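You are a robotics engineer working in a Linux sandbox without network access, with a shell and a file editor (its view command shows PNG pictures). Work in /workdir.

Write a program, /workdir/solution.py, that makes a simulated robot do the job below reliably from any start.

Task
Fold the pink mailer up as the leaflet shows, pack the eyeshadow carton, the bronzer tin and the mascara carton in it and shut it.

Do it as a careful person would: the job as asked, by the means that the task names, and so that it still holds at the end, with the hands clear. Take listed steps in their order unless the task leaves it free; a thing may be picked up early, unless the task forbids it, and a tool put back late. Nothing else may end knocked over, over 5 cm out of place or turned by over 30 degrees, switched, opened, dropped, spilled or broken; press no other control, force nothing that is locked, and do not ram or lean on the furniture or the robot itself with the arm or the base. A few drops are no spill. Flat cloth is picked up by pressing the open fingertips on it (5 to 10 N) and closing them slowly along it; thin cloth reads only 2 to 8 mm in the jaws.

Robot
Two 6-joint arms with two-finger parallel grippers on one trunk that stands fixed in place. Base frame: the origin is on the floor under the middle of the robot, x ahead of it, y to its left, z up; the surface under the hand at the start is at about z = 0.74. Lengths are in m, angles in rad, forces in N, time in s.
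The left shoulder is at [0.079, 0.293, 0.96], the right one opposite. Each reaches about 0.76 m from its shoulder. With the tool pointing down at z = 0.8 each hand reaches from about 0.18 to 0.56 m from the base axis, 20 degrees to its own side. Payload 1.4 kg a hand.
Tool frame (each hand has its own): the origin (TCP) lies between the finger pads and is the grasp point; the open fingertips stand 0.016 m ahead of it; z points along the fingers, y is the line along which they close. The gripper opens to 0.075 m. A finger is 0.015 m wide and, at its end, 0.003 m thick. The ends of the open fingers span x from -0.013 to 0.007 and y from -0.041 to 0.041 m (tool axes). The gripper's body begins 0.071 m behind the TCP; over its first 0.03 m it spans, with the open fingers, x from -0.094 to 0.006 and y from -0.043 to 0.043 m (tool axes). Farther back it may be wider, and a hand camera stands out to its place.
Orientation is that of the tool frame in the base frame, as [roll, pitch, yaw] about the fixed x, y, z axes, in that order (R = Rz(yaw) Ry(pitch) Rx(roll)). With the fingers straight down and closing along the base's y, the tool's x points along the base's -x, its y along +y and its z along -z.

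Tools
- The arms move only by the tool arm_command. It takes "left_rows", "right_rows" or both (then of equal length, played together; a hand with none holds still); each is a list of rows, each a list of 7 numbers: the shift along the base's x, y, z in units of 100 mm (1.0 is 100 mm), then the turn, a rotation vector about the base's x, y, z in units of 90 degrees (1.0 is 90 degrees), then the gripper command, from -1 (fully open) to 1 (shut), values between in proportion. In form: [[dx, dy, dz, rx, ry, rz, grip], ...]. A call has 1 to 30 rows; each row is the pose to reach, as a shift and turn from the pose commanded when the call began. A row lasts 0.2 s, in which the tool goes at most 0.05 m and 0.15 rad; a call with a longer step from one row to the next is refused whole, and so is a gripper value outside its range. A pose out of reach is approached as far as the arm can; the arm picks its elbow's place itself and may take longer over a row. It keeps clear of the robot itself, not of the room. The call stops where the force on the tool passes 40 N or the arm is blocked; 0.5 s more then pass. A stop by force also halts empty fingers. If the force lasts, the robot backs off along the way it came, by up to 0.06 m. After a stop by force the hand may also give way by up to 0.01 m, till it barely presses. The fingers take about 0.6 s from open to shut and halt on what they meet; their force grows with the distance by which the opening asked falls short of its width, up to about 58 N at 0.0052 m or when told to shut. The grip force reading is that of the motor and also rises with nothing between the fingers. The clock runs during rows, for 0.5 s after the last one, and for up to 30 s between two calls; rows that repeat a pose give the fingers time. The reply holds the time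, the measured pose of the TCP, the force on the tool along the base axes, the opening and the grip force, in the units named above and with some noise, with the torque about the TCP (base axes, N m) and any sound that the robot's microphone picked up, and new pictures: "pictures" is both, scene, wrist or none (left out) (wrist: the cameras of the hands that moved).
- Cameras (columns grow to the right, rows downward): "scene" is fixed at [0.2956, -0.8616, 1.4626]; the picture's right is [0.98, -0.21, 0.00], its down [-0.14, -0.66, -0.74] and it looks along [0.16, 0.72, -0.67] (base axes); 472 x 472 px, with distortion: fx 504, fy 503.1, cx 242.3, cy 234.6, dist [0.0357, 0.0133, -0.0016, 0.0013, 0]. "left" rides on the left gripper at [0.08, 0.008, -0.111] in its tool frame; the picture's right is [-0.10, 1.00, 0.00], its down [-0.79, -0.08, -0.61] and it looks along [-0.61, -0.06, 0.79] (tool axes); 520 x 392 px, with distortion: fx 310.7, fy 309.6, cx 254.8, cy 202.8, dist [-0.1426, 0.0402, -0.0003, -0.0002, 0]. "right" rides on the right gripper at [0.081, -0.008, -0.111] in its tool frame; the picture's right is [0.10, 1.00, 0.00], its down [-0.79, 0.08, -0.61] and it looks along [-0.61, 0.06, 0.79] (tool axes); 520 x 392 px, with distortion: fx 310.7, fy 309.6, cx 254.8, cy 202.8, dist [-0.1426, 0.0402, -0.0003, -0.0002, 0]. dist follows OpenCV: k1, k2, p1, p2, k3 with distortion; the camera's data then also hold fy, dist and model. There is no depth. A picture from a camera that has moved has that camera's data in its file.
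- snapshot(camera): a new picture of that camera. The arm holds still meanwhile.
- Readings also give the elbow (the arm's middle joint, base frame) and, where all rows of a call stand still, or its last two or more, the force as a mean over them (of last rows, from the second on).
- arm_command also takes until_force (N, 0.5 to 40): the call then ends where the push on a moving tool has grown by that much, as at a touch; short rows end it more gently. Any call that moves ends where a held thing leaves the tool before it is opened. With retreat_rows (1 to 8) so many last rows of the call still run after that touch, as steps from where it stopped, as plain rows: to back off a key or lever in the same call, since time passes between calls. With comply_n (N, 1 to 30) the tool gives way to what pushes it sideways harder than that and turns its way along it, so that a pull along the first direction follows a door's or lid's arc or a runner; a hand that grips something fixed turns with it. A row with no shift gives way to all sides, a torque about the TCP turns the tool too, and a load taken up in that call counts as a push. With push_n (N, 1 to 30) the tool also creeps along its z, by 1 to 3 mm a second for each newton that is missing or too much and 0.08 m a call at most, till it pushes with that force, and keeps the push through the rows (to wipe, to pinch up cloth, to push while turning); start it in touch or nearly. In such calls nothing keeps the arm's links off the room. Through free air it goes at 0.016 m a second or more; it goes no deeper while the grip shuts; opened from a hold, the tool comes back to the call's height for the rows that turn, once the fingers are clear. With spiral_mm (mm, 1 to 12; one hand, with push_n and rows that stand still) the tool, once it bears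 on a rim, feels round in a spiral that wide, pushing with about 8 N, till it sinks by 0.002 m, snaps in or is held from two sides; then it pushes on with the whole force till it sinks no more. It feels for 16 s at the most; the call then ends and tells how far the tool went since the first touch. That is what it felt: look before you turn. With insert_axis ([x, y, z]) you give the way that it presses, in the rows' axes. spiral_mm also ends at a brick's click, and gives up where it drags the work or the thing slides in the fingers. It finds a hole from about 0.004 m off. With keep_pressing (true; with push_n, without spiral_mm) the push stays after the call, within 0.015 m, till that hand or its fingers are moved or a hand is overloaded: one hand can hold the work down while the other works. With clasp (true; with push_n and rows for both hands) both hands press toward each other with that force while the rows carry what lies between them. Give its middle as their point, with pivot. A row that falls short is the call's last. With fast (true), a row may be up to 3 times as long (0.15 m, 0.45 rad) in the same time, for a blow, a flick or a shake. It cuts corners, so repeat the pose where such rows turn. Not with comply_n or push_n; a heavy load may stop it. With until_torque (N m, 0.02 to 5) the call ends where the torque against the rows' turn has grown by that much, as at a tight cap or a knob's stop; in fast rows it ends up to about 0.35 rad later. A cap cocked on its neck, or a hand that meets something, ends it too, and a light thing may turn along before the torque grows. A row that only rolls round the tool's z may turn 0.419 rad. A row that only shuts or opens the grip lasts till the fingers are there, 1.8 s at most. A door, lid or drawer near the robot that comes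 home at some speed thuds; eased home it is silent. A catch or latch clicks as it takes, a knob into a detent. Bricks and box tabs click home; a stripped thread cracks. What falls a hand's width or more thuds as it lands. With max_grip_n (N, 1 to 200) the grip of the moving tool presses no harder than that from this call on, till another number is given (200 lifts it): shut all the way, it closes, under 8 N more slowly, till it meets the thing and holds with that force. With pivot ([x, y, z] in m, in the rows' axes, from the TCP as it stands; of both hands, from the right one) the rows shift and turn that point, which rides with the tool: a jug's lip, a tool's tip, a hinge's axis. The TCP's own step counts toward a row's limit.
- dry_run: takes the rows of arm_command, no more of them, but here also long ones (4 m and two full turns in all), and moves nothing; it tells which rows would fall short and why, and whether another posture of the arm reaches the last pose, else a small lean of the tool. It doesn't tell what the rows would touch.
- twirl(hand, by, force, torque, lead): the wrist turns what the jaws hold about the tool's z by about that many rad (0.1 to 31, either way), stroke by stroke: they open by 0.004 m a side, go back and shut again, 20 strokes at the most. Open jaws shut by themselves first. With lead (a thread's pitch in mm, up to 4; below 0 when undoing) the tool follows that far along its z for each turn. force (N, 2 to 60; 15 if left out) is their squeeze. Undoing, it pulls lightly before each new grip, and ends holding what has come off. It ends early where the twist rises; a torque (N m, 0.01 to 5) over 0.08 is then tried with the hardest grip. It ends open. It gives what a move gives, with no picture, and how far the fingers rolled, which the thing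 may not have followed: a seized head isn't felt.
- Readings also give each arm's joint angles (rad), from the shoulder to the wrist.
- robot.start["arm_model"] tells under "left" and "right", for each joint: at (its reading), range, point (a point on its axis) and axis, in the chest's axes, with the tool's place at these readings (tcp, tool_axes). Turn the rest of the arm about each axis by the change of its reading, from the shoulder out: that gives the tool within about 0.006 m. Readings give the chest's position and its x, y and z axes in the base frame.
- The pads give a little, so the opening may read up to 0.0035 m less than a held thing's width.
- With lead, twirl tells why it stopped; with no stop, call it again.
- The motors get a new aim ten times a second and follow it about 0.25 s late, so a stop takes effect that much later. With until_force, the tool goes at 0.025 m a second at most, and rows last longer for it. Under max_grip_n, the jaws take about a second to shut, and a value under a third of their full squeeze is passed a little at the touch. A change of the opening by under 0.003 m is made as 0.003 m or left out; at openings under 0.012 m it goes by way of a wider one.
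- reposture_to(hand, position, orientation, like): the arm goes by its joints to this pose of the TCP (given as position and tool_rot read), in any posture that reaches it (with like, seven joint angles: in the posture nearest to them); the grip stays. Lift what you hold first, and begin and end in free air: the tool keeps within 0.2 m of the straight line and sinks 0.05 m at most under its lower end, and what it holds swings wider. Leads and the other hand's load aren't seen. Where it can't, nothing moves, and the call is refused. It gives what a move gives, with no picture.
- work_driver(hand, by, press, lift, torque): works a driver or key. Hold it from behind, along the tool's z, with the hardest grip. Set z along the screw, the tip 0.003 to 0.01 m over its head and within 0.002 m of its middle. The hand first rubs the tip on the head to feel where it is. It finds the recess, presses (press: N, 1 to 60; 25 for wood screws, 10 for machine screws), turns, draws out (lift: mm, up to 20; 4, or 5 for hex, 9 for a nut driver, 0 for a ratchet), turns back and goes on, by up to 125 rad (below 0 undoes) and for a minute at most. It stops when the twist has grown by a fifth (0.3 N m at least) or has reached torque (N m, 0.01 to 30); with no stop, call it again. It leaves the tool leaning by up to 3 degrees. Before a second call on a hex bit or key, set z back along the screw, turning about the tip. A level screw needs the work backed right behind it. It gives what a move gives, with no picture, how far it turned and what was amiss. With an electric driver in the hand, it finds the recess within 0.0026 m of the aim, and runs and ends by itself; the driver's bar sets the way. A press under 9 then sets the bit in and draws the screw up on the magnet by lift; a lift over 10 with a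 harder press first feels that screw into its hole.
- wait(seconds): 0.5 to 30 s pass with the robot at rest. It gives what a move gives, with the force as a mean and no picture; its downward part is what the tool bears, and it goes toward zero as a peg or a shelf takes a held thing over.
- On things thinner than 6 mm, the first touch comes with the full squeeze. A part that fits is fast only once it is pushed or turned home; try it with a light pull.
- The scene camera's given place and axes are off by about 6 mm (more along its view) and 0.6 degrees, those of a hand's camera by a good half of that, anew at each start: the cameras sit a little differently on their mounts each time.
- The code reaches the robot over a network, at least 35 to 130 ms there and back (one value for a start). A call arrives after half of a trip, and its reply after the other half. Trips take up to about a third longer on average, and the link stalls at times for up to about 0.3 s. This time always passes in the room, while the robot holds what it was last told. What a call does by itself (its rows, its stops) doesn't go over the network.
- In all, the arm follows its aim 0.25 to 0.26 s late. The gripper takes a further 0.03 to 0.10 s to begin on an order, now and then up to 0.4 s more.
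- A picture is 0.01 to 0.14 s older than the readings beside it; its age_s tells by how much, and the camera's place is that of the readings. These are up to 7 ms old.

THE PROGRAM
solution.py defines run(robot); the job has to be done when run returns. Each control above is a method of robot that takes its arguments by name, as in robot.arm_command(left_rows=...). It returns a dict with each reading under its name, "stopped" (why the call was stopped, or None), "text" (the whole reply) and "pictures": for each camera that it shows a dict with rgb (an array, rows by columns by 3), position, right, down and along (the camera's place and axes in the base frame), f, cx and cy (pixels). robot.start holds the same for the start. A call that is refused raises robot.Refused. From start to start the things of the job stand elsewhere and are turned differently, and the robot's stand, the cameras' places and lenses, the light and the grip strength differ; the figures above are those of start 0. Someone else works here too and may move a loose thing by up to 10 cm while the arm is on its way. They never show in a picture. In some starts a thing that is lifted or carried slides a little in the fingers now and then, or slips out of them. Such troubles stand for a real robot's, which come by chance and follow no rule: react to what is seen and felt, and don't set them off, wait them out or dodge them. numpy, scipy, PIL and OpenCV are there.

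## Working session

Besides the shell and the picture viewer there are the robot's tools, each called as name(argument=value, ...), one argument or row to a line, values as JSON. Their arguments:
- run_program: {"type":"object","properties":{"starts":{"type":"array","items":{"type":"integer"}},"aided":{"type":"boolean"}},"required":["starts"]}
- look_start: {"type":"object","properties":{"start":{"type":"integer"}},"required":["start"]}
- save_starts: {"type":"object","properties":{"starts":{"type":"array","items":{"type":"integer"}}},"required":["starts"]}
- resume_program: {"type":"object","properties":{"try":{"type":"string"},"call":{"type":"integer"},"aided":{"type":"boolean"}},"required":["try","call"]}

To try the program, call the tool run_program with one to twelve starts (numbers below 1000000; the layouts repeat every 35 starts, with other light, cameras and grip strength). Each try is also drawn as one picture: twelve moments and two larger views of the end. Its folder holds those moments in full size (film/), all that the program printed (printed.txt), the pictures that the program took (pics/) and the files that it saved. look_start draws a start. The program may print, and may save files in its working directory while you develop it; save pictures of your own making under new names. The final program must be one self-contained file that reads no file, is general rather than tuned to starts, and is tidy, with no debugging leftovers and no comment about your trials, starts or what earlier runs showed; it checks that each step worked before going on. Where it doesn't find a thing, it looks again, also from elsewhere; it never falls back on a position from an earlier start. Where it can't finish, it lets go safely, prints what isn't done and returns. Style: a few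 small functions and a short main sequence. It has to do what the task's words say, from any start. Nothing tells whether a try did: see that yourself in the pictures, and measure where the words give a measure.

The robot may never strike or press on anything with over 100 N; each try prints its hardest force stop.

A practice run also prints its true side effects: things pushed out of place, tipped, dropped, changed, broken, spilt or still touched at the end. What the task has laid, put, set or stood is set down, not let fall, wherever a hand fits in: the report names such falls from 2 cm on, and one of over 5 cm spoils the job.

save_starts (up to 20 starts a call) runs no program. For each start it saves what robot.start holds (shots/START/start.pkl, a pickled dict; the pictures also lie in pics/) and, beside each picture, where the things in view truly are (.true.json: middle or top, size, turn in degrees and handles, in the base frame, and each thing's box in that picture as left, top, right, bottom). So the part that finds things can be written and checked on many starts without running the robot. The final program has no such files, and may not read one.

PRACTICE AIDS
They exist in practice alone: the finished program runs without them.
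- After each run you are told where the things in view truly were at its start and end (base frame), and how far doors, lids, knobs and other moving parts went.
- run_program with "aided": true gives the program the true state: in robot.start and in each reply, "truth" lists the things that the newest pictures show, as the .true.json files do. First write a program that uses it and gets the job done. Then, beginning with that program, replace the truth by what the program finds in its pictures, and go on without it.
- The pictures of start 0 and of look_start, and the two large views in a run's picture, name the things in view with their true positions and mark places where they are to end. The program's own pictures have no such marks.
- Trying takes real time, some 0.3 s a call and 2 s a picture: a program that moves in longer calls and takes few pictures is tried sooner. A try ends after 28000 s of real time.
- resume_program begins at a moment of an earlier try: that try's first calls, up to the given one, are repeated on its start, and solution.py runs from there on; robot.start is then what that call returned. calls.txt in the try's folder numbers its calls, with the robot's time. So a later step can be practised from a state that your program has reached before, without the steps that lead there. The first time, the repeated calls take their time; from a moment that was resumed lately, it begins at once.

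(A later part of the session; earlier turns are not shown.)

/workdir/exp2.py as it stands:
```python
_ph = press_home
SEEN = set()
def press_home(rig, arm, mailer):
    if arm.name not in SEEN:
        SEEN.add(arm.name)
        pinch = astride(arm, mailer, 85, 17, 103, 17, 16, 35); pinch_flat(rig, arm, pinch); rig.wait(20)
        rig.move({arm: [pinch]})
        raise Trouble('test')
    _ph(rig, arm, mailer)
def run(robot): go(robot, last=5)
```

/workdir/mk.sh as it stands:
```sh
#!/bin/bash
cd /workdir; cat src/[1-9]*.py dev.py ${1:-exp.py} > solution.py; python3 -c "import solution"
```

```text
truly, parts that move: pink mailer left inner wall turns from 90 (shut) to 0 (open) degrees: 0 at the start, 0 to 110.7 on the way, 91 at the end; pink mailer right front ear turns from 90 (shut) to 0 (open) degrees: -0 at the start, -39.4 to 158.3 on the way, 89.5 at the end; pink mailer left wall top turns from 90 (shut) to 0 (open) degrees: 0 at the start, -0.2 to 89.5 on the way, 88.5 at the end; pink mailer left outer wall turns from 90 (shut) to 0 (open) degrees: -0 at the start, -0.1 to 90.7 on the way, 89.6 at the end; pink mailer front wall turns from 90 (shut) to 0 (open) degrees: 0 at the start, 0 to 149.9 on the way, 89.3 at the end; pink mailer left front ear turns from 90 (shut) to 0 (open) degrees: -0 at the start, -39.4 to 157.1 on the way, 89.5 at the end; pink mailer right outer wall turns from 90 (shut) to 0 (open) degrees: -0 at the start, -0.2 to 90.4 on the way, 89.6 at the end; pink mailer right wall top turns from 90 (shut) to 0 (open) degrees: 0 at the start, -0.1 to 99.2 on the way, 90.5 at the end
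The mailer is folded, packed and shut.

start 65: the program ran to its end; ended at 1370 s after 566 calls; force stops 2, the hardest at 40 N; side effects: none; picture: runs/078_start65/film.png
truly, at the start (base frame, m): pink mailer middle [0.421, -0.061, 0.741], turned -76.0 degrees; eyeshadow carton middle [0.419, 0.302, 0.748], turned 112.0 degrees; pink mailer inside top [0.425, -0.06, 0.743], turned -76.0 degrees; bronzer tin middle [0.551, 0.279, 0.748], turned 45.0 degrees; mascara carton middle [0.447, -0.416, 0.749], turned 12.0 degrees; pink mailer right front ear middle [0.363, -0.2, 0.741], turned to -0.0 degrees (shut 90.0, open 0.0); pink mailer left inner wall middle [0.369, 0.144, 0.741], turned to 0.0 degrees (shut 90.0, open 0.0); pink mailer left wall top middle [0.379, 0.107, 0.741], turned to 0.0 degrees (shut 90.0, open 0.0); pink mailer left outer wall middle [0.388, 0.069, 0.741], turned to -0.0 degrees (shut 90.0, open 0.0); pink mailer left front ear middle [0.304, 0.033, 0.741], turned to -0.0 degrees (shut 90.0, open 0.0); pink mailer front wall middle [0.332, -0.083, 0.741], turned to 0.0 degrees (shut 90.0, open 0.0); pink mailer right outer wall middle [0.454, -0.191, 0.741], turned to -0.0 degrees (shut 90.0, open 0.0); pink mailer right wall top middle [0.463, -0.228, 0.741], turned to 0.0 degrees (shut 90.0, open 0.0); pink mailer right inner wall middle [0.473, -0.266, 0.741], turned to 0.0 degrees (shut 90.0, open 0.0); pink mailer left back ear middle [0.479, 0.078, 0.741], turned to 0.0 degrees (shut 90.0, open 0.0); pink mailer right back ear middle [0.538, -0.155, 0.741], turned to 0.0 degrees (shut 90.0, open 0.0)
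truly, at the end (base frame, m): pink mailer left wall top middle [0.372, 0.089, 0.813], turned to 89.6 degrees (shut 90.0, open 0.0); pink mailer right wall top middle [0.383, -0.101, 0.813], turned to 89.9 degrees (shut 90.0, open 0.0); pink mailer left outer wall middle [0.372, 0.092, 0.777], turned to 89.6 degrees (shut 90.0, open 0.0); pink mailer right outer wall middle [0.383, -0.105, 0.777], turned to 89.6 degrees (shut 90.0, open 0.0); pink mailer left inner wall middle [0.373, 0.085, 0.778], turned to 89.8 degrees (shut 90.0, open 0.0); pink mailer left lid wing middle [0.375, 0.08, 0.784], turned to 91.5 degrees (shut 90.0, open 0.0); pink mailer right inner wall middle [0.383, -0.097, 0.778], turned to 89.5 degrees (shut 90.0, open 0.0); pink mailer lid middle [0.378, -0.006, 0.81], turned to 91.5 degrees (shut 90.0, open 0.0); pink mailer front wall middle [0.321, -0.009, 0.777], turned to 89.4 degrees (shut 90.0, open 0.0); red t-shirt middle [0.601, 0.509, 0.778], its own corners (two of the hem, then the upper outer ends) [[0.613, 0.419, 0.743], [0.584, 0.524, 0.741], [0.733, 0.436, 0.752], [0.545, 0.443, 0.741]], the middle of its top edge [0.634, 0.624, 0.744], 12% lying open
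truly, parts that move: pink mailer right front ear turns from 90 (shut) to 0 (open) degrees: -0 at the start, -31.7 to 155.2 on the way, 89.5 at the end; pink mailer left inner wall turns from 90 (shut) to 0 (open) degrees: 0 at the start, 0 to 111.5 on the way, 89.8 at the end; pink mailer left wall top turns from 90 (shut) to 0 (open) degrees: 0 at the start, -0.3 to 90.7 on the way, 89.6 at the end; pink mailer left outer wall turns from 90 (shut) to 0 (open) degrees: -0 at the start, -0.1 to 91.4 on the way, 89.6 at the end; pink mailer left front ear turns from 90 (shut) to 0 (open) degrees: -0 at the start, -31.7 to 153.6 on the way, 89.5 at the end; pink mailer front wall turns from 90 (shut) to 0 (open) degrees: 0 at the start, 0 to 148.1 on the way, 89.4 at the end; pink mailer right outer wall turns from 90 (shut) to 0 (open) degrees: -0 at the start, -0.1 to 90.4 on the way, 89.6 at the end; pink mailer right wall top turns from 90 (shut) to 0 (open) degrees: 0 at the start, -0.1 to 98.7 on the way, 89.9 at the end
The mailer is folded, packed and shut.

start 67: the program ran to its end; ended at 1330 s after 552 calls; force stops 2, the hardest at 40 N; side effects: none; picture: runs/078_start67/film.png
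truly, at the start (base frame, m): pink mailer middle [0.354, -0.091, 0.741], turned -111.0 degrees; eyeshadow carton middle [0.35, 0.296, 0.748], turned -134.0 degrees; pink mailer inside top [0.358, -0.093, 0.743], turned -111.0 degrees; bronzer tin middle [0.448, 0.203, 0.748], turned -80.0 degrees; mascara carton middle [0.411, -0.478, 0.749], turned 83.0 degrees; pink mailer left front ear middle [0.311, 0.053, 0.741], turned to -0.0 degrees (shut 90.0, open 0.0); pink mailer right outer wall middle [0.307, -0.217, 0.741], turned to -0.0 degrees (shut 90.0, open 0.0); pink mailer right back ear middle [0.397, -0.236, 0.741], turned to 0.0 degrees (shut 90.0, open 0.0); pink mailer right wall top middle [0.293, -0.253, 0.741], turned to 0.0 degrees (shut 90.0, open 0.0); pink mailer left wall top middle [0.414, 0.071, 0.741], turned to 0.0 degrees (shut 90.0, open 0.0); pink mailer left outer wall middle [0.401, 0.034, 0.741], turned to -0.0 degrees (shut 90.0, open 0.0); pink mailer left inner wall middle [0.428, 0.106, 0.741], turned to 0.0 degrees (shut 90.0, open 0.0); pink mailer right inner wall middle [0.28, -0.289, 0.741], turned to 0.0 degrees (shut 90.0, open 0.0); pink mailer right front ear middle [0.227, -0.172, 0.741], turned to -0.0 degrees (shut 90.0, open 0.0); pink mailer back wall middle [0.44, -0.124, 0.741], turned to -0.0 degrees (shut 90.0, open 0.0); pink mailer right lid wing middle [0.485, -0.261, 0.741], turned to 0.0 degrees (shut 90.0, open 0.0)
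truly, at the end (base frame, m): pink mailer right wall top middle [0.394, -0.094, 0.812], turned to 90.7 degrees (shut 90.0, open 0.0); pink mailer left wall top middle [0.385, 0.096, 0.813], turned to 89.9 degrees (shut 90.0, open 0.0); pink mailer right outer wall middle [0.394, -0.098, 0.777], turned to 89.6 degrees (shut 90.0, open 0.0); pink mailer left outer wall middle [0.384, 0.099, 0.777], turned to 89.6 degrees (shut 90.0, open 0.0); pink mailer right inner wall middle [0.394, -0.091, 0.777], turned to 88.7 degrees (shut 90.0, open 0.0); pink mailer left inner wall middle [0.385, 0.092, 0.778], turned to 89.5 degrees (shut 90.0, open 0.0); pink mailer left lid wing middle [0.387, 0.087, 0.784], turned to 91.5 degrees (shut 90.0, open 0.0); pink mailer lid middle [0.39, 0.001, 0.81], turned to 91.4 degrees (shut 90.0, open 0.0); pink mailer front wall middle [0.333, -0.002, 0.777], turned to 89.3 degrees (shut 90.0, open 0.0); red t-shirt middle [0.557, 0.445, 0.774], its own corners (two of the hem, then the upper outer ends) [[0.562, 0.365, 0.741], [0.535, 0.468, 0.742], [0.683, 0.384, 0.752], [0.492, 0.392, 0.741]], the middle of its top edge [0.585, 0.575, 0.744], 13% lying open
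truly, parts that move: pink mailer left front ear turns from 90 (shut) to 0 (open) degrees: -0 at the start, -62.1 to 156.4 on the way, 89.6 at the end; pink mailer right outer wall turns from 90 (shut) to 0 (open) degrees: -0 at the start, -0.2 to 90.4 on the way, 89.6 at the end; pink mailer right back ear turns from 90 (shut) to 0 (open) degrees: 0 at the start, -39.8 to 158.1 on the way, 89.6 at the end; pink mailer right wall top turns from 90 (shut) to 0 (open) degrees: 0 at the start, -0.1 to 99 on the way, 90.7 at the end; pink mailer left wall top turns from 90 (shut) to 0 (open) degrees: 0 at the start, -0.3 to 90.7 on the way, 89.9 at the end; pink mailer left outer wall turns from 90 (shut) to 0 (open) degrees: -0 at the start, -0 to 90.5 on the way, 89.6 at the end; pink mailer left inner wall turns from 90 (shut) to 0 (open) degrees: 0 at the start, 0 to 110.8 on the way, 89.5 at the end; pink mailer right inner wall turns from 90 (shut) to 0 (open) degrees: 0 at the start, 0 to 107.1 on the way, 88.7 at the end
The mailer is folded, packed and shut.

start 68: the program ran to its end; ended at 1365 s after 569 calls; force stops 1, the hardest at 40 N; side effects: none; picture: runs/078_start68/film.png
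truly, at the start (base frame, m): pink mailer middle [0.415, -0.119, 0.741], turned -126.0 degrees; eyeshadow carton middle [0.335, 0.229, 0.748], turned -112.0 degrees; pink mailer inside top [0.418, -0.122, 0.743], turned -126.0 degrees; bronzer tin middle [0.488, 0.346, 0.748], turned -6.0 degrees; mascara carton middle [0.398, -0.414, 0.749], turned 123.0 degrees; pink mailer right outer wall middle [0.336, -0.227, 0.741], turned to -0.0 degrees (shut 90.0, open 0.0); pink mailer left front ear middle [0.413, 0.031, 0.741], turned to -0.0 degrees (shut 90.0, open 0.0); pink mailer right wall top middle [0.313, -0.259, 0.741], turned to 0.0 degrees (shut 90.0, open 0.0); pink mailer right front ear middle [0.271, -0.163, 0.741], turned to -0.0 degrees (shut 90.0, open 0.0); pink mailer right back ear middle [0.417, -0.27, 0.741], turned to 0.0 degrees (shut 90.0, open 0.0); pink mailer right inner wall middle [0.29, -0.29, 0.741], turned to 0.0 degrees (shut 90.0, open 0.0); pink mailer front wall middle [0.341, -0.065, 0.741], turned to 0.0 degrees (shut 90.0, open 0.0); pink mailer back wall middle [0.489, -0.174, 0.741], turned to -0.0 degrees (shut 90.0, open 0.0); pink mailer left outer wall middle [0.494, -0.011, 0.741], turned to -0.0 degrees (shut 90.0, open 0.0); pink mailer left wall top middle [0.517, 0.02, 0.741], turned to 0.0 degrees (shut 90.0, open 0.0); pink mailer right lid wing middle [0.495, -0.318, 0.741], turned to 0.0 degrees (shut 90.0, open 0.0)
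truly, at the end (base frame, m): pink mailer middle [0.367, 0.0, 0.741], turned -86.0 degrees; pink mailer left wall top middle [0.36, 0.094, 0.813], turned to 90.3 degrees (shut 90.0, open 0.0); pink mailer right wall top middle [0.374, -0.095, 0.812], turned to 90.8 degrees (shut 90.0, open 0.0); pink mailer left outer wall middle [0.36, 0.098, 0.777], turned to 89.6 degrees (shut 90.0, open 0.0); pink mailer left inner wall middle [0.36, 0.091, 0.778], turned to 89.1 degrees (shut 90.0, open 0.0); pink mailer right outer wall middle [0.374, -0.099, 0.777], turned to 89.6 degrees (shut 90.0, open 0.0); pink mailer right inner wall middle [0.373, -0.092, 0.777], turned to 88.6 degrees (shut 90.0, open 0.0); pink mailer right lid wing middle [0.375, -0.086, 0.784], turned to 93.3 degrees (shut 90.0, open 0.0); pink mailer lid middle [0.367, 0.0, 0.81], turned to 91.5 degrees (shut 90.0, open 0.0); pink mailer front wall middle [0.31, -0.005, 0.777], turned to 89.4 degrees (shut 90.0, open 0.0); pink mailer back wall middle [0.422, 0.004, 0.777], turned to 90.9 degrees (shut 90.0, open 0.0); red t-shirt middle [0.553, 0.511, 0.78], its own corners (two of the hem, then the upper outer ends) [[0.562, 0.419, 0.743], [0.534, 0.524, 0.742], [0.682, 0.434, 0.752], [0.493, 0.445, 0.741]], the middle of its top edge [0.585, 0.624, 0.744], 12% lying open
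truly, parts that move: pink mailer right outer wall turns from 90 (shut) to 0 (open) degrees: -0 at the start, -0.1 to 90.4 on the way, 89.6 at the end; pink mailer left front ear turns from 90 (shut) to 0 (open) degrees: -0 at the start, -46.2 to 151.7 on the way, 89.5 at the end; pink mailer right wall top turns from 90 (shut) to 0 (open) degrees: 0 at the start, -0.1 to 99.2 on the way, 90.8 at the end; pink mailer right front ear turns from 90 (shut) to 0 (open) degrees: -0 at the start, -46.2 to 156.8 on the way, 89.5 at the end; pink mailer right back ear turns from 90 (shut) to 0 (open) degrees: 0 at the start, -37.1 to 154.4 on the way, 89.5 at the end; pink mailer right inner wall turns from 90 (shut) to 0 (open) degrees: 0 at the start, 0 to 110.6 on the way, 88.6 at the end; pink mailer front wall turns from 90 (shut) to 0 (open) degrees: 0 at the start, 0 to 151.7 on the way, 89.4 at the end; pink mailer back wall turns from 90 (shut) to 0 (open) degrees: -0 at the start, -0 to 150.5 on the way, 90.9 at the end
The mailer is folded, packed and shut.

start 69: the program ran to its end; ended at 1347 s after 542 calls; force stops 0; side effects: none; picture: runs/078_start69/film.png
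truly, at the start (base frame, m): pink mailer middle [0.42, 0.022, 0.741], turned -60.0 degrees; eyeshadow carton middle [0.322, 0.326, 0.748], turned 104.0 degrees; pink mailer inside top [0.424, 0.024, 0.743], turned -60.0 degrees; bronzer tin middle [0.539, 0.376, 0.748], turned 56.0 degrees; mascara carton middle [0.478, -0.352, 0.749], turned 136.0 degrees; pink mailer left wall top middle [0.334, 0.172, 0.741], turned to 0.0 degrees (shut 90.0, open 0.0); pink mailer left inner wall middle [0.315, 0.205, 0.741], turned to 0.0 degrees (shut 90.0, open 0.0); pink mailer left outer wall middle [0.354, 0.138, 0.741], turned to -0.0 degrees (shut 90.0, open 0.0); pink mailer left front ear middle [0.282, 0.081, 0.741], turned to -0.0 degrees (shut 90.0, open 0.0); pink mailer left back ear middle [0.439, 0.171, 0.741], turned to 0.0 degrees (shut 90.0, open 0.0); pink mailer front wall middle [0.34, -0.023, 0.741], turned to 0.0 degrees (shut 90.0, open 0.0); pink mailer back wall middle [0.5, 0.068, 0.741], turned to -0.0 degrees (shut 90.0, open 0.0); pink mailer left lid wing middle [0.522, 0.211, 0.741], turned to 0.0 degrees (shut 90.0, open 0.0); pink mailer lid middle [0.579, 0.113, 0.741], turned to -0.0 degrees (shut 90.0, open 0.0); pink mailer right front ear middle [0.401, -0.127, 0.741], turned to -0.0 degrees (shut 90.0, open 0.0); pink mailer right outer wall middle [0.487, -0.094, 0.741], turned to -0.0 degrees (shut 90.0, open 0.0)
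truly, at the end (base frame, m): pink mailer left wall top middle [0.385, 0.091, 0.813], turned to 89.9 degrees (shut 90.0, open 0.0); pink mailer right wall top middle [0.39, -0.099, 0.813], turned to 90.2 degrees (shut 90.0, open 0.0); pink mailer left outer wall middle [0.385, 0.095, 0.777], turned to 89.6 degrees (shut 90.0, open 0.0); pink mailer right outer wall middle [0.39, -0.103, 0.777], turned to 89.6 degrees (shut 90.0, open 0.0); pink mailer left inner wall middle [0.385, 0.087, 0.778], turned to 89.5 degrees (shut 90.0, open 0.0); pink mailer right inner wall middle [0.39, -0.095, 0.778], turned to 89.2 degrees (shut 90.0, open 0.0); pink mailer right lid wing middle [0.391, -0.089, 0.784], turned to 94.0 degrees (shut 90.0, open 0.0); pink mailer lid middle [0.388, -0.004, 0.81], turned to 91.4 degrees (shut 90.0, open 0.0); pink mailer front wall middle [0.331, -0.005, 0.777], turned to 89.3 degrees (shut 90.0, open 0.0); pink mailer back wall middle [0.443, -0.003, 0.777], turned to 91.0 degrees (shut 90.0, open 0.0); red t-shirt middle [0.603, 0.564, 0.784], its own corners (two of the hem, then the upper outer ends) [[0.61, 0.47, 0.743], [0.584, 0.574, 0.742], [0.731, 0.483, 0.752], [0.543, 0.495, 0.741]], the middle of its top edge [0.634, 0.674, 0.745], 12% lying open
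truly, parts that move: pink mailer left wall top turns from 90 (shut) to 0 (open) degrees: 0 at the start, -0.3 to 90.9 on the way, 89.9 at the end; pink mailer left inner wall turns from 90 (shut) to 0 (open) degrees: 0 at the start, 0 to 111 on the way, 89.5 at the end; pink mailer left outer wall turns from 90 (shut) to 0 (open) degrees: -0 at the start, -0.1 to 91.4 on the way, 89.6 at the end; pink mailer left front ear turns from 90 (shut) to 0 (open) degrees: -0 at the start, -28.4 to 155 on the way, 89.5 at the end; pink mailer left back ear turns from 90 (shut) to 0 (open) degrees: 0 at the start, -39.3 to 156.2 on the way, 89.5 at the end; pink mailer front wall turns from 90 (shut) to 0 (open) degrees: 0 at the start, 0 to 147.3 on the way, 89.3 at the end; pink mailer back wall turns from 90 (shut) to 0 (open) degrees: -0 at the start, -0.1 to 151.1 on the way, 91 at the end; pink mailer left lid wing turns from 90 (shut) to 0 (open) degrees: 0 at the start, 0 to 156.2 on the way, 92.7 at the end
The mailer is folded, packed and shut.

start 47: the program ran to its end; ended at 1236 s after 503 calls; force stops 0; side effects: none; picture: runs/078_start47/film.png
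truly, at the start (base frame, m): pink mailer middle [0.461, 0.094, 0.741], turned -121.0 degrees; eyeshadow carton middle [0.432, 0.375, 0.748], turned 144.0 degrees; pink mailer inside top [0.465, 0.091, 0.743], turned -121.0 degrees; bronzer tin middle [0.587, 0.409, 0.748], turned 60.0 degrees; mascara carton middle [0.447, -0.389, 0.749], turned -178.0 degrees; pink mailer right inner wall middle [0.354, -0.088, 0.741], turned to 0.0 degrees (shut 90.0, open 0.0); pink mailer right wall top middle [0.373, -0.055, 0.741], turned to 0.0 degrees (shut 90.0, open 0.0); pink mailer right front ear middle [0.322, 0.036, 0.741], turned to -0.0 degrees (shut 90.0, open 0.0); pink mailer right outer wall middle [0.393, -0.022, 0.741], turned to -0.0 degrees (shut 90.0, open 0.0); pink mailer right back ear middle [0.478, -0.056, 0.741], turned to 0.0 degrees (shut 90.0, open 0.0); pink mailer front wall middle [0.382, 0.14, 0.741], turned to 0.0 degrees (shut 90.0, open 0.0); pink mailer right lid wing middle [0.56, -0.097, 0.741], turned to 0.0 degrees (shut 90.0, open 0.0); pink mailer back wall middle [0.541, 0.047, 0.741], turned to -0.0 degrees (shut 90.0, open 0.0); pink mailer lid middle [0.618, 0.001, 0.741], turned to -0.0 degrees (shut 90.0, open 0.0); pink mailer left front ear middle [0.444, 0.243, 0.741], turned to -0.0 degrees (shut 90.0, open 0.0); pink mailer left outer wall middle [0.529, 0.209, 0.741], turned to -0.0 degrees (shut 90.0, open 0.0)
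truly, at the end (base frame, m): pink mailer middle [0.359, 0.008, 0.741], turned -84.0 degrees; pink mailer left wall top middle [0.348, 0.103, 0.813], turned to 89.3 degrees (shut 90.0, open 0.0); pink mailer right wall top middle [0.369, -0.086, 0.813], turned to 90.1 degrees (shut 90.0, open 0.0); pink mailer right outer wall middle [0.37, -0.09, 0.777], turned to 89.6 degrees (shut 90.0, open 0.0); pink mailer left outer wall middle [0.348, 0.106, 0.777], turned to 89.6 degrees (shut 90.0, open 0.0); pink mailer right inner wall middle [0.369, -0.083, 0.778], turned to 89.3 degrees (shut 90.0, open 0.0); pink mailer right lid wing middle [0.37, -0.078, 0.784], turned to 91.2 degrees (shut 90.0, open 0.0); pink mailer left inner wall middle [0.349, 0.099, 0.778], turned to 90.1 degrees (shut 90.0, open 0.0); pink mailer left lid wing middle [0.351, 0.093, 0.784], turned to 93.3 degrees (shut 90.0, open 0.0); pink mailer lid middle [0.359, 0.008, 0.81], turned to 91.3 degrees (shut 90.0, open 0.0); pink mailer front wall middle [0.302, 0.002, 0.777], turned to 89.3 degrees (shut 90.0, open 0.0)
truly, parts that move: pink mailer right inner wall turns from 90 (shut) to 0 (open) degrees: 0 at the start, 0 to 107.3 on the way, 89.3 at the end; pink mailer right wall top turns from 90 (shut) to 0 (open) degrees: 0 at the start, -0.1 to 99.4 on the way, 90.1 at the end; pink mailer right front ear turns from 90 (shut) to 0 (open) degrees: -0 at the start, -61.9 to 156.1 on the way, 89.6 at the end; pink mailer right outer wall turns from 90 (shut) to 0 (open) degrees: -0 at the start, -0.5 to 90.4 on the way, 89.6 at the end; pink mailer right back ear turns from 90 (shut) to 0 (open) degrees: 0 at the start, -47.6 to 155.4 on the way, 89.5 at the end; pink mailer front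 wall turns from 90 (shut) to 0 (open) degrees: 0 at the start, 0 to 156.2 on the way, 89.3 at the end; pink mailer right lid wing turns from 90 (shut) to 0 (open) degrees: 0 at the start, 0 to 154 on the way, 91.2 at the end; pink mailer back wall turns from 90 (shut) to 0 (open) degrees: -0 at the start, -0.4 to 153.2 on the way, 91.1 at the end
The mailer is folded, packed and shut.

start 48: the program ran to its end; ended at 1656 s after 669 calls; force stops 0; side effects: none; picture: runs/078_start48/film.png
truly, at the start (base frame, m): pink mailer middle [0.351, 0.12, 0.741], turned -104.0 degrees; eyeshadow carton middle [0.289, 0.372, 0.748], turned -175.0 degrees; pink mailer inside top [0.355, 0.119, 0.743], turned -104.0 degrees; bronzer tin middle [0.513, 0.337, 0.748], turned 104.0 degrees; mascara carton middle [0.424, -0.39, 0.749], turned -120.0 degrees; pink mailer left front ear middle [0.292, 0.258, 0.741], turned to -0.0 degrees (shut 90.0, open 0.0); pink mailer left outer wall middle [0.383, 0.25, 0.741], turned to -0.0 degrees (shut 90.0, open 0.0); pink mailer left wall top middle [0.392, 0.288, 0.741], turned to 0.0 degrees (shut 90.0, open 0.0); pink mailer left inner wall middle [0.402, 0.325, 0.741], turned to 0.0 degrees (shut 90.0, open 0.0); pink mailer front wall middle [0.262, 0.142, 0.741], turned to 0.0 degrees (shut 90.0, open 0.0); pink mailer right wall top middle [0.309, -0.048, 0.741], turned to 0.0 degrees (shut 90.0, open 0.0); pink mailer right inner wall middle [0.3, -0.085, 0.741], turned to 0.0 degrees (shut 90.0, open 0.0); pink mailer right outer wall middle [0.318, -0.01, 0.741], turned to -0.0 degrees (shut 90.0, open 0.0); pink mailer right front ear middle [0.234, 0.025, 0.741], turned to -0.0 degrees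 (shut 90.0, open 0.0); pink mailer left back ear middle [0.468, 0.214, 0.741], turned to 0.0 degrees (shut 90.0, open 0.0); pink mailer right back ear middle [0.41, -0.019, 0.741], turned to 0.0 degrees (shut 90.0, open 0.0)
truly, at the end (base frame, m): pink mailer right wall top middle [0.386, -0.098, 0.813], turned to 90.0 degrees (shut 90.0, open 0.0); pink mailer left wall top middle [0.377, 0.092, 0.812], turned to 90.4 degrees (shut 90.0, open 0.0); pink mailer right outer wall middle [0.386, -0.101, 0.777], turned to 89.6 degrees (shut 90.0, open 0.0); pink mailer left outer wall middle [0.377, 0.096, 0.777], turned to 89.6 degrees (shut 90.0, open 0.0); pink mailer right inner wall middle [0.385, -0.094, 0.778], turned to 89.4 degrees (shut 90.0, open 0.0); pink mailer right lid wing middle [0.387, -0.089, 0.784], turned to 92.2 degrees (shut 90.0, open 0.0); pink mailer left inner wall middle [0.377, 0.089, 0.778], turned to 89.0 degrees (shut 90.0, open 0.0); pink mailer left lid wing middle [0.379, 0.083, 0.784], turned to 93.5 degrees (shut 90.0, open 0.0); pink mailer lid middle [0.382, -0.003, 0.81], turned to 91.3 degrees (shut 90.0, open 0.0); pink mailer front wall middle [0.324, -0.005, 0.777], turned to 89.3 degrees (shut 90.0, open 0.0); red t-shirt middle [0.552, 0.614, 0.784], its own corners (two of the hem, then the upper outer ends) [[0.56, 0.52, 0.743], [0.534, 0.624, 0.742], [0.681, 0.533, 0.752], [0.493, 0.545, 0.741]], the middle of its top edge [0.584, 0.724, 0.745], 12% lying open
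truly, parts that move: pink mailer left front ear turns from 90 (shut) to 0 (open) degrees: -0 at the start, -41.9 to 157.9 on the way, 89.5 at the end; pink mailer left outer wall turns from 90 (shut) to 0 (open) degrees: -0 at the start, -0.2 to 90.9 on the way, 89.6 at the end; pink mailer left wall top turns from 90 (shut) to 0 (open) degrees: 0 at the start, -0.3 to 90.6 on the way, 90.4 at the end; pink mailer left inner wall turns from 90 (shut) to 0 (open) degrees: 0 at the start, -0.1 to 110.9 on the way, 89 at the end; pink mailer front wall turns from 90 (shut) to 0 (open) degrees: 0 at the start, 0 to 150.6 on the way, 89.3 at the end; pink mailer right wall top turns from 90 (shut) to 0 (open) degrees: 0 at the start, -0.1 to 99.5 on the way, 90 at the end; pink mailer right inner wall turns from 90 (shut) to 0 (open) degrees: 0 at the start, 0 to 109.5 on the way, 89.4 at the end; pink mailer right outer wall turns from 90 (shut) to 0 (open) degrees: -0 at the start, -0.1 to 90.4 on the way, 89.6 at the end
The mailer is folded, packed and shut.
```

```bash
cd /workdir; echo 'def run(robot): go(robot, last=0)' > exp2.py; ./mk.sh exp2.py
```

```text
(no output)
```

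run_program(
  starts=[59],
  aided=true,
)

```text
start 59: the program ran to its end; ended at 187 s after 103 calls; force stops 0; side effects: none; picture: runs/079_start59/film.png
truly, at the start (base frame, m): pink mailer middle [0.324, -0.085, 0.741], turned -91.0 degrees; eyeshadow carton middle [0.242, 0.227, 0.748], turned 122.0 degrees; pink mailer inside top [0.328, -0.085, 0.743], turned -91.0 degrees; bronzer tin middle [0.369, 0.342, 0.748], turned -96.0 degrees; mascara carton middle [0.388, -0.487, 0.749], turned 164.0 degrees; pink mailer right outer wall middle [0.322, -0.219, 0.741], turned to -0.0 degrees (shut 90.0, open 0.0); pink mailer right front ear middle [0.232, -0.204, 0.741], turned to -0.0 degrees (shut 90.0, open 0.0); pink mailer right wall top middle [0.322, -0.258, 0.741], turned to 0.0 degrees (shut 90.0, open 0.0); pink mailer front wall middle [0.232, -0.084, 0.741], turned to 0.0 degrees (shut 90.0, open 0.0); pink mailer left front ear middle [0.235, 0.036, 0.741], turned to -0.0 degrees (shut 90.0, open 0.0); pink mailer left wall top middle [0.326, 0.087, 0.741], turned to 0.0 degrees (shut 90.0, open 0.0); pink mailer left outer wall middle [0.326, 0.049, 0.741], turned to -0.0 degrees (shut 90.0, open 0.0); pink mailer left inner wall middle [0.326, 0.126, 0.741], turned to 0.0 degrees (shut 90.0, open 0.0); pink mailer right inner wall middle [0.321, -0.296, 0.741], turned to 0.0 degrees (shut 90.0, open 0.0); pink mailer right back ear middle [0.413, -0.207, 0.741], turned to 0.0 degrees (shut 90.0, open 0.0); pink mailer back wall middle [0.416, -0.087, 0.741], turned to -0.0 degrees (shut 90.0, open 0.0)
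truly, at the end (base frame, m): pink mailer middle [0.324, -0.085, 0.741], turned -91.0 degrees; eyeshadow carton middle [0.326, 0.433, 0.748], turned 109.0 degrees; pink mailer inside top [0.328, -0.085, 0.743], turned -91.0 degrees; bronzer tin middle [0.549, 0.32, 0.748], turned -70.0 degrees; mascara carton middle [0.388, -0.487, 0.749], turned 164.0 degrees; pink mailer right inner wall middle [0.321, -0.296, 0.741], turned to 0.0 degrees (shut 90.0, open 0.0); pink mailer right wall top middle [0.322, -0.258, 0.741], turned to 0.0 degrees (shut 90.0, open 0.0); pink mailer right outer wall middle [0.322, -0.219, 0.741], turned to -0.0 degrees (shut 90.0, open 0.0); pink mailer right front ear middle [0.232, -0.204, 0.741], turned to -0.0 degrees (shut 90.0, open 0.0); pink mailer right back ear middle [0.413, -0.207, 0.741], turned to 0.0 degrees (shut 90.0, open 0.0); pink mailer left inner wall middle [0.326, 0.126, 0.741], turned to 0.0 degrees (shut 90.0, open 0.0); pink mailer left wall top middle [0.326, 0.087, 0.741], turned to 0.0 degrees (shut 90.0, open 0.0); pink mailer front wall middle [0.232, -0.084, 0.741], turned to 0.0 degrees (shut 90.0, open 0.0); pink mailer right lid wing middle [0.504, -0.201, 0.741], turned to 0.0 degrees (shut 90.0, open 0.0); pink mailer left outer wall middle [0.326, 0.049, 0.741], turned to -0.0 degrees (shut 90.0, open 0.0); pink mailer back wall middle [0.416, -0.087, 0.741], turned to -0.0 degrees (shut 90.0, open 0.0)
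truly, parts that move: pink mailer right outer wall turns from 90 (shut) to 0 (open) degrees: -0 at the start, -0 to -0 on the way, -0 at the end; pink mailer right front ear turns from 90 (shut) to 0 (open) degrees: -0 at the start, -0 to -0 on the way, -0 at the end; pink mailer right wall top turns from 90 (shut) to 0 (open) degrees: 0 at the start, 0 to 0 on the way, 0 at the end; pink mailer front wall turns from 90 (shut) to 0 (open) degrees: 0 at the start, 0 to 0 on the way, 0 at the end; pink mailer left front ear turns from 90 (shut) to 0 (open) degrees: -0 at the start, -0 to -0 on the way, -0 at the end; pink mailer left wall top turns from 90 (shut) to 0 (open) degrees: 0 at the start, 0 to 0 on the way, 0 at the end; pink mailer left outer wall turns from 90 (shut) to 0 (open) degrees: -0 at the start, -0 to -0 on the way, -0 at the end; pink mailer left inner wall turns from 90 (shut) to 0 (open) degrees: 0 at the start, 0 to 0 on the way, 0 at the end
[s0 call 53 t=76]
[s1 call 103 t=187]
DONE
```

```bash
cd /workdir; cp tmp/final_v1.py solution.py; cut -c1-240 runs/079_start59/log.txt | head -50
```

```text
53 misfit [2 3 1 2 2 4 2 4 4 3 2 2 2 3 2 2 2 4 3 3 2 2 3 2] @324,-85,0,-91,0 eyes=242,227,8,122,0 bron=369,342,8,-96,0 masc=388,-487,9,164,0
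frame (array([ 0.00575121, -0.00719701]), np.float64(-1.1457265238941972))
foot 0.6560000000000007
# making room for the blank
67 items [ 389. -476.  165.] [233. 231. 124.] [359. 349.  72.] 
74 picked eyeshadow carton w51.1 h2.5 eyes=244,230,31,122,0
76 set eyeshadow carton w51.1 e[-3.  1.  4.] eyes=325,432,8,109,0
83 items [ 389. -477.  165.] [315. 438. 111.] [358. 349. 167.] 
91 picked bronzer tin w52.5 h3.6 bron=368,342,32,-96,0
93 set bronzer tin w52.5 e[-1. -1.  2.] bron=549,320,8,-70,0
100 items [ 388. -476.  165.] [314. 439. 110.] [538. 330. 113.] 
103 == 317,-78,-90 err -1,-0,1.2 | 
```

```bash
cd /workdir && md5sum solution.py tmp/final_v1.py && wc -l solution.py && ls runs | tail -20 && ls runs/078_start59 runs/078_start57 && cat runs/078_start59/printed.txt && cat runs/078_start59/calls.txt | head -120
```

```text
8ccef71bfc8ca90ecb597c8dcb74a412  solution.py
8ccef71bfc8ca90ecb597c8dcb74a412  tmp/final_v1.py
1832 solution.py
076_start18
076_start20
076_start21
076_start39
076_start44
076_start50
077_start44
078_start47
078_start48
078_start57
078_start58
078_start59
078_start61
078_start63
078_start64
078_start65
078_start67
078_start68
078_start69
079_start59
runs/078_start57:
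calls.txt
film
film.png
pics
printed.txt
solution.py

runs/078_start59:
calls.txt
film
film.png
pics
printed.txt
solution.py
Stopped, as the bronzer tin stays in the way. Not done: making room for the blank, the front wall, the back wall, the ears, the outer side walls, the inner side walls, packing the mascara carton, packing the eyeshadow carton, packing the bronzer tin, the lid's wings and flap, shutting the lid.
1 2.6 s arm_command
2 5.2 s arm_command
3 5.3 s snapshot
4 5.4 s snapshot
5 5.5 s snapshot
6 7.3 s arm_command
7 7.4 s snapshot
8 10.8 s arm_command
9 10.9 s snapshot
10 13.8 s arm_command
11 13.8 s snapshot
12 16.1 s arm_command
13 16.1 s snapshot
14 20.3 s arm_command
15 20.3 s snapshot
16 23.2 s arm_command
17 23.3 s snapshot
18 25.6 s arm_command
19 25.7 s snapshot
20 30.2 s arm_command
21 30.2 s snapshot
22 32.4 s arm_command
23 32.4 s snapshot
24 34.5 s arm_command
25 34.6 s snapshot
26 37.7 s arm_command
27 37.8 s snapshot
28 39.9 s arm_command
29 40.0 s snapshot
30 41.5 s arm_command
31 41.6 s snapshot
32 46.7 s arm_command
33 46.8 s snapshot
34 50.0 s arm_command
35 50.1 s snapshot
36 53.0 s arm_command
37 53.1 s snapshot
38 57.5 s arm_command
39 57.5 s snapshot
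40 60.5 s arm_command
41 60.5 s snapshot
42 62.8 s arm_command
43 62.9 s snapshot
44 67.5 s arm_command
45 67.5 s snapshot
46 69.7 s arm_command
47 69.7 s snapshot
48 71.8 s arm_command
49 71.9 s snapshot
50 74.6 s arm_command
51 74.7 s snapshot
52 76.8 s arm_command
53 76.9 s snapshot
54 83.2 s arm_command
55 83.3 s snapshot
56 87.8 s arm_command
57 92.2 s arm_command
58 92.3 s snapshot
59 96.7 s arm_command
60 99.3 s arm_command
61 99.4 s snapshot
62 102.0 s arm_command
63 104.6 s arm_command
64 104.7 s snapshot
65 107.3 s arm_command
66 109.9 s arm_command
67 110.0 s snapshot
68 113.2 s arm_command
69 113.3 s snapshot
70 115.1 s arm_command
71 117.3 s arm_command
72 118.5 s arm_command
73 121.3 s arm_command
74 122.5 s arm_command
75 125.3 s arm_command
76 127.1 s arm_command
77 128.8 s arm_command
78 131.4 s arm_command
79 136.5 s arm_command
80 136.5 s snapshot
81 141.1 s arm_command
82 145.5 s arm_command
83 145.6 s snapshot
84 150.0 s arm_command
85 152.6 s arm_command
86 152.7 s snapshot
87 155.2 s arm_command
88 155.3 s snapshot
89 157.2 s arm_command
90 159.3 s arm_command
91 160.3 s arm_command
92 163.1 s arm_command
93 164.8 s arm_command
94 165.8 s arm_command
95 166.9 s arm_command
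96 168.1 s arm_command
97 169.3 s arm_command
98 170.3 s arm_command
99 171.4 s arm_command
100 172.6 s arm_command
101 174.0 s arm_command
102 176.0 s arm_command
103 179.8 s arm_command
104 179.9 s snapshot
105 184.4 s arm_command
106 188.8 s arm_command
107 188.9 s snapshot
108 193.3 s arm_command
109 196.0 s arm_command
110 196.0 s snapshot
111 198.9 s arm_command
112 199.0 s snapshot
113 201.4 s arm_command
114 203.6 s arm_command
115 204.5 s arm_command
116 207.3 s arm_command
117 208.6 s arm_command
118 209.6 s arm_command
119 211.0 s arm_command
120 212.2 s arm_command
```

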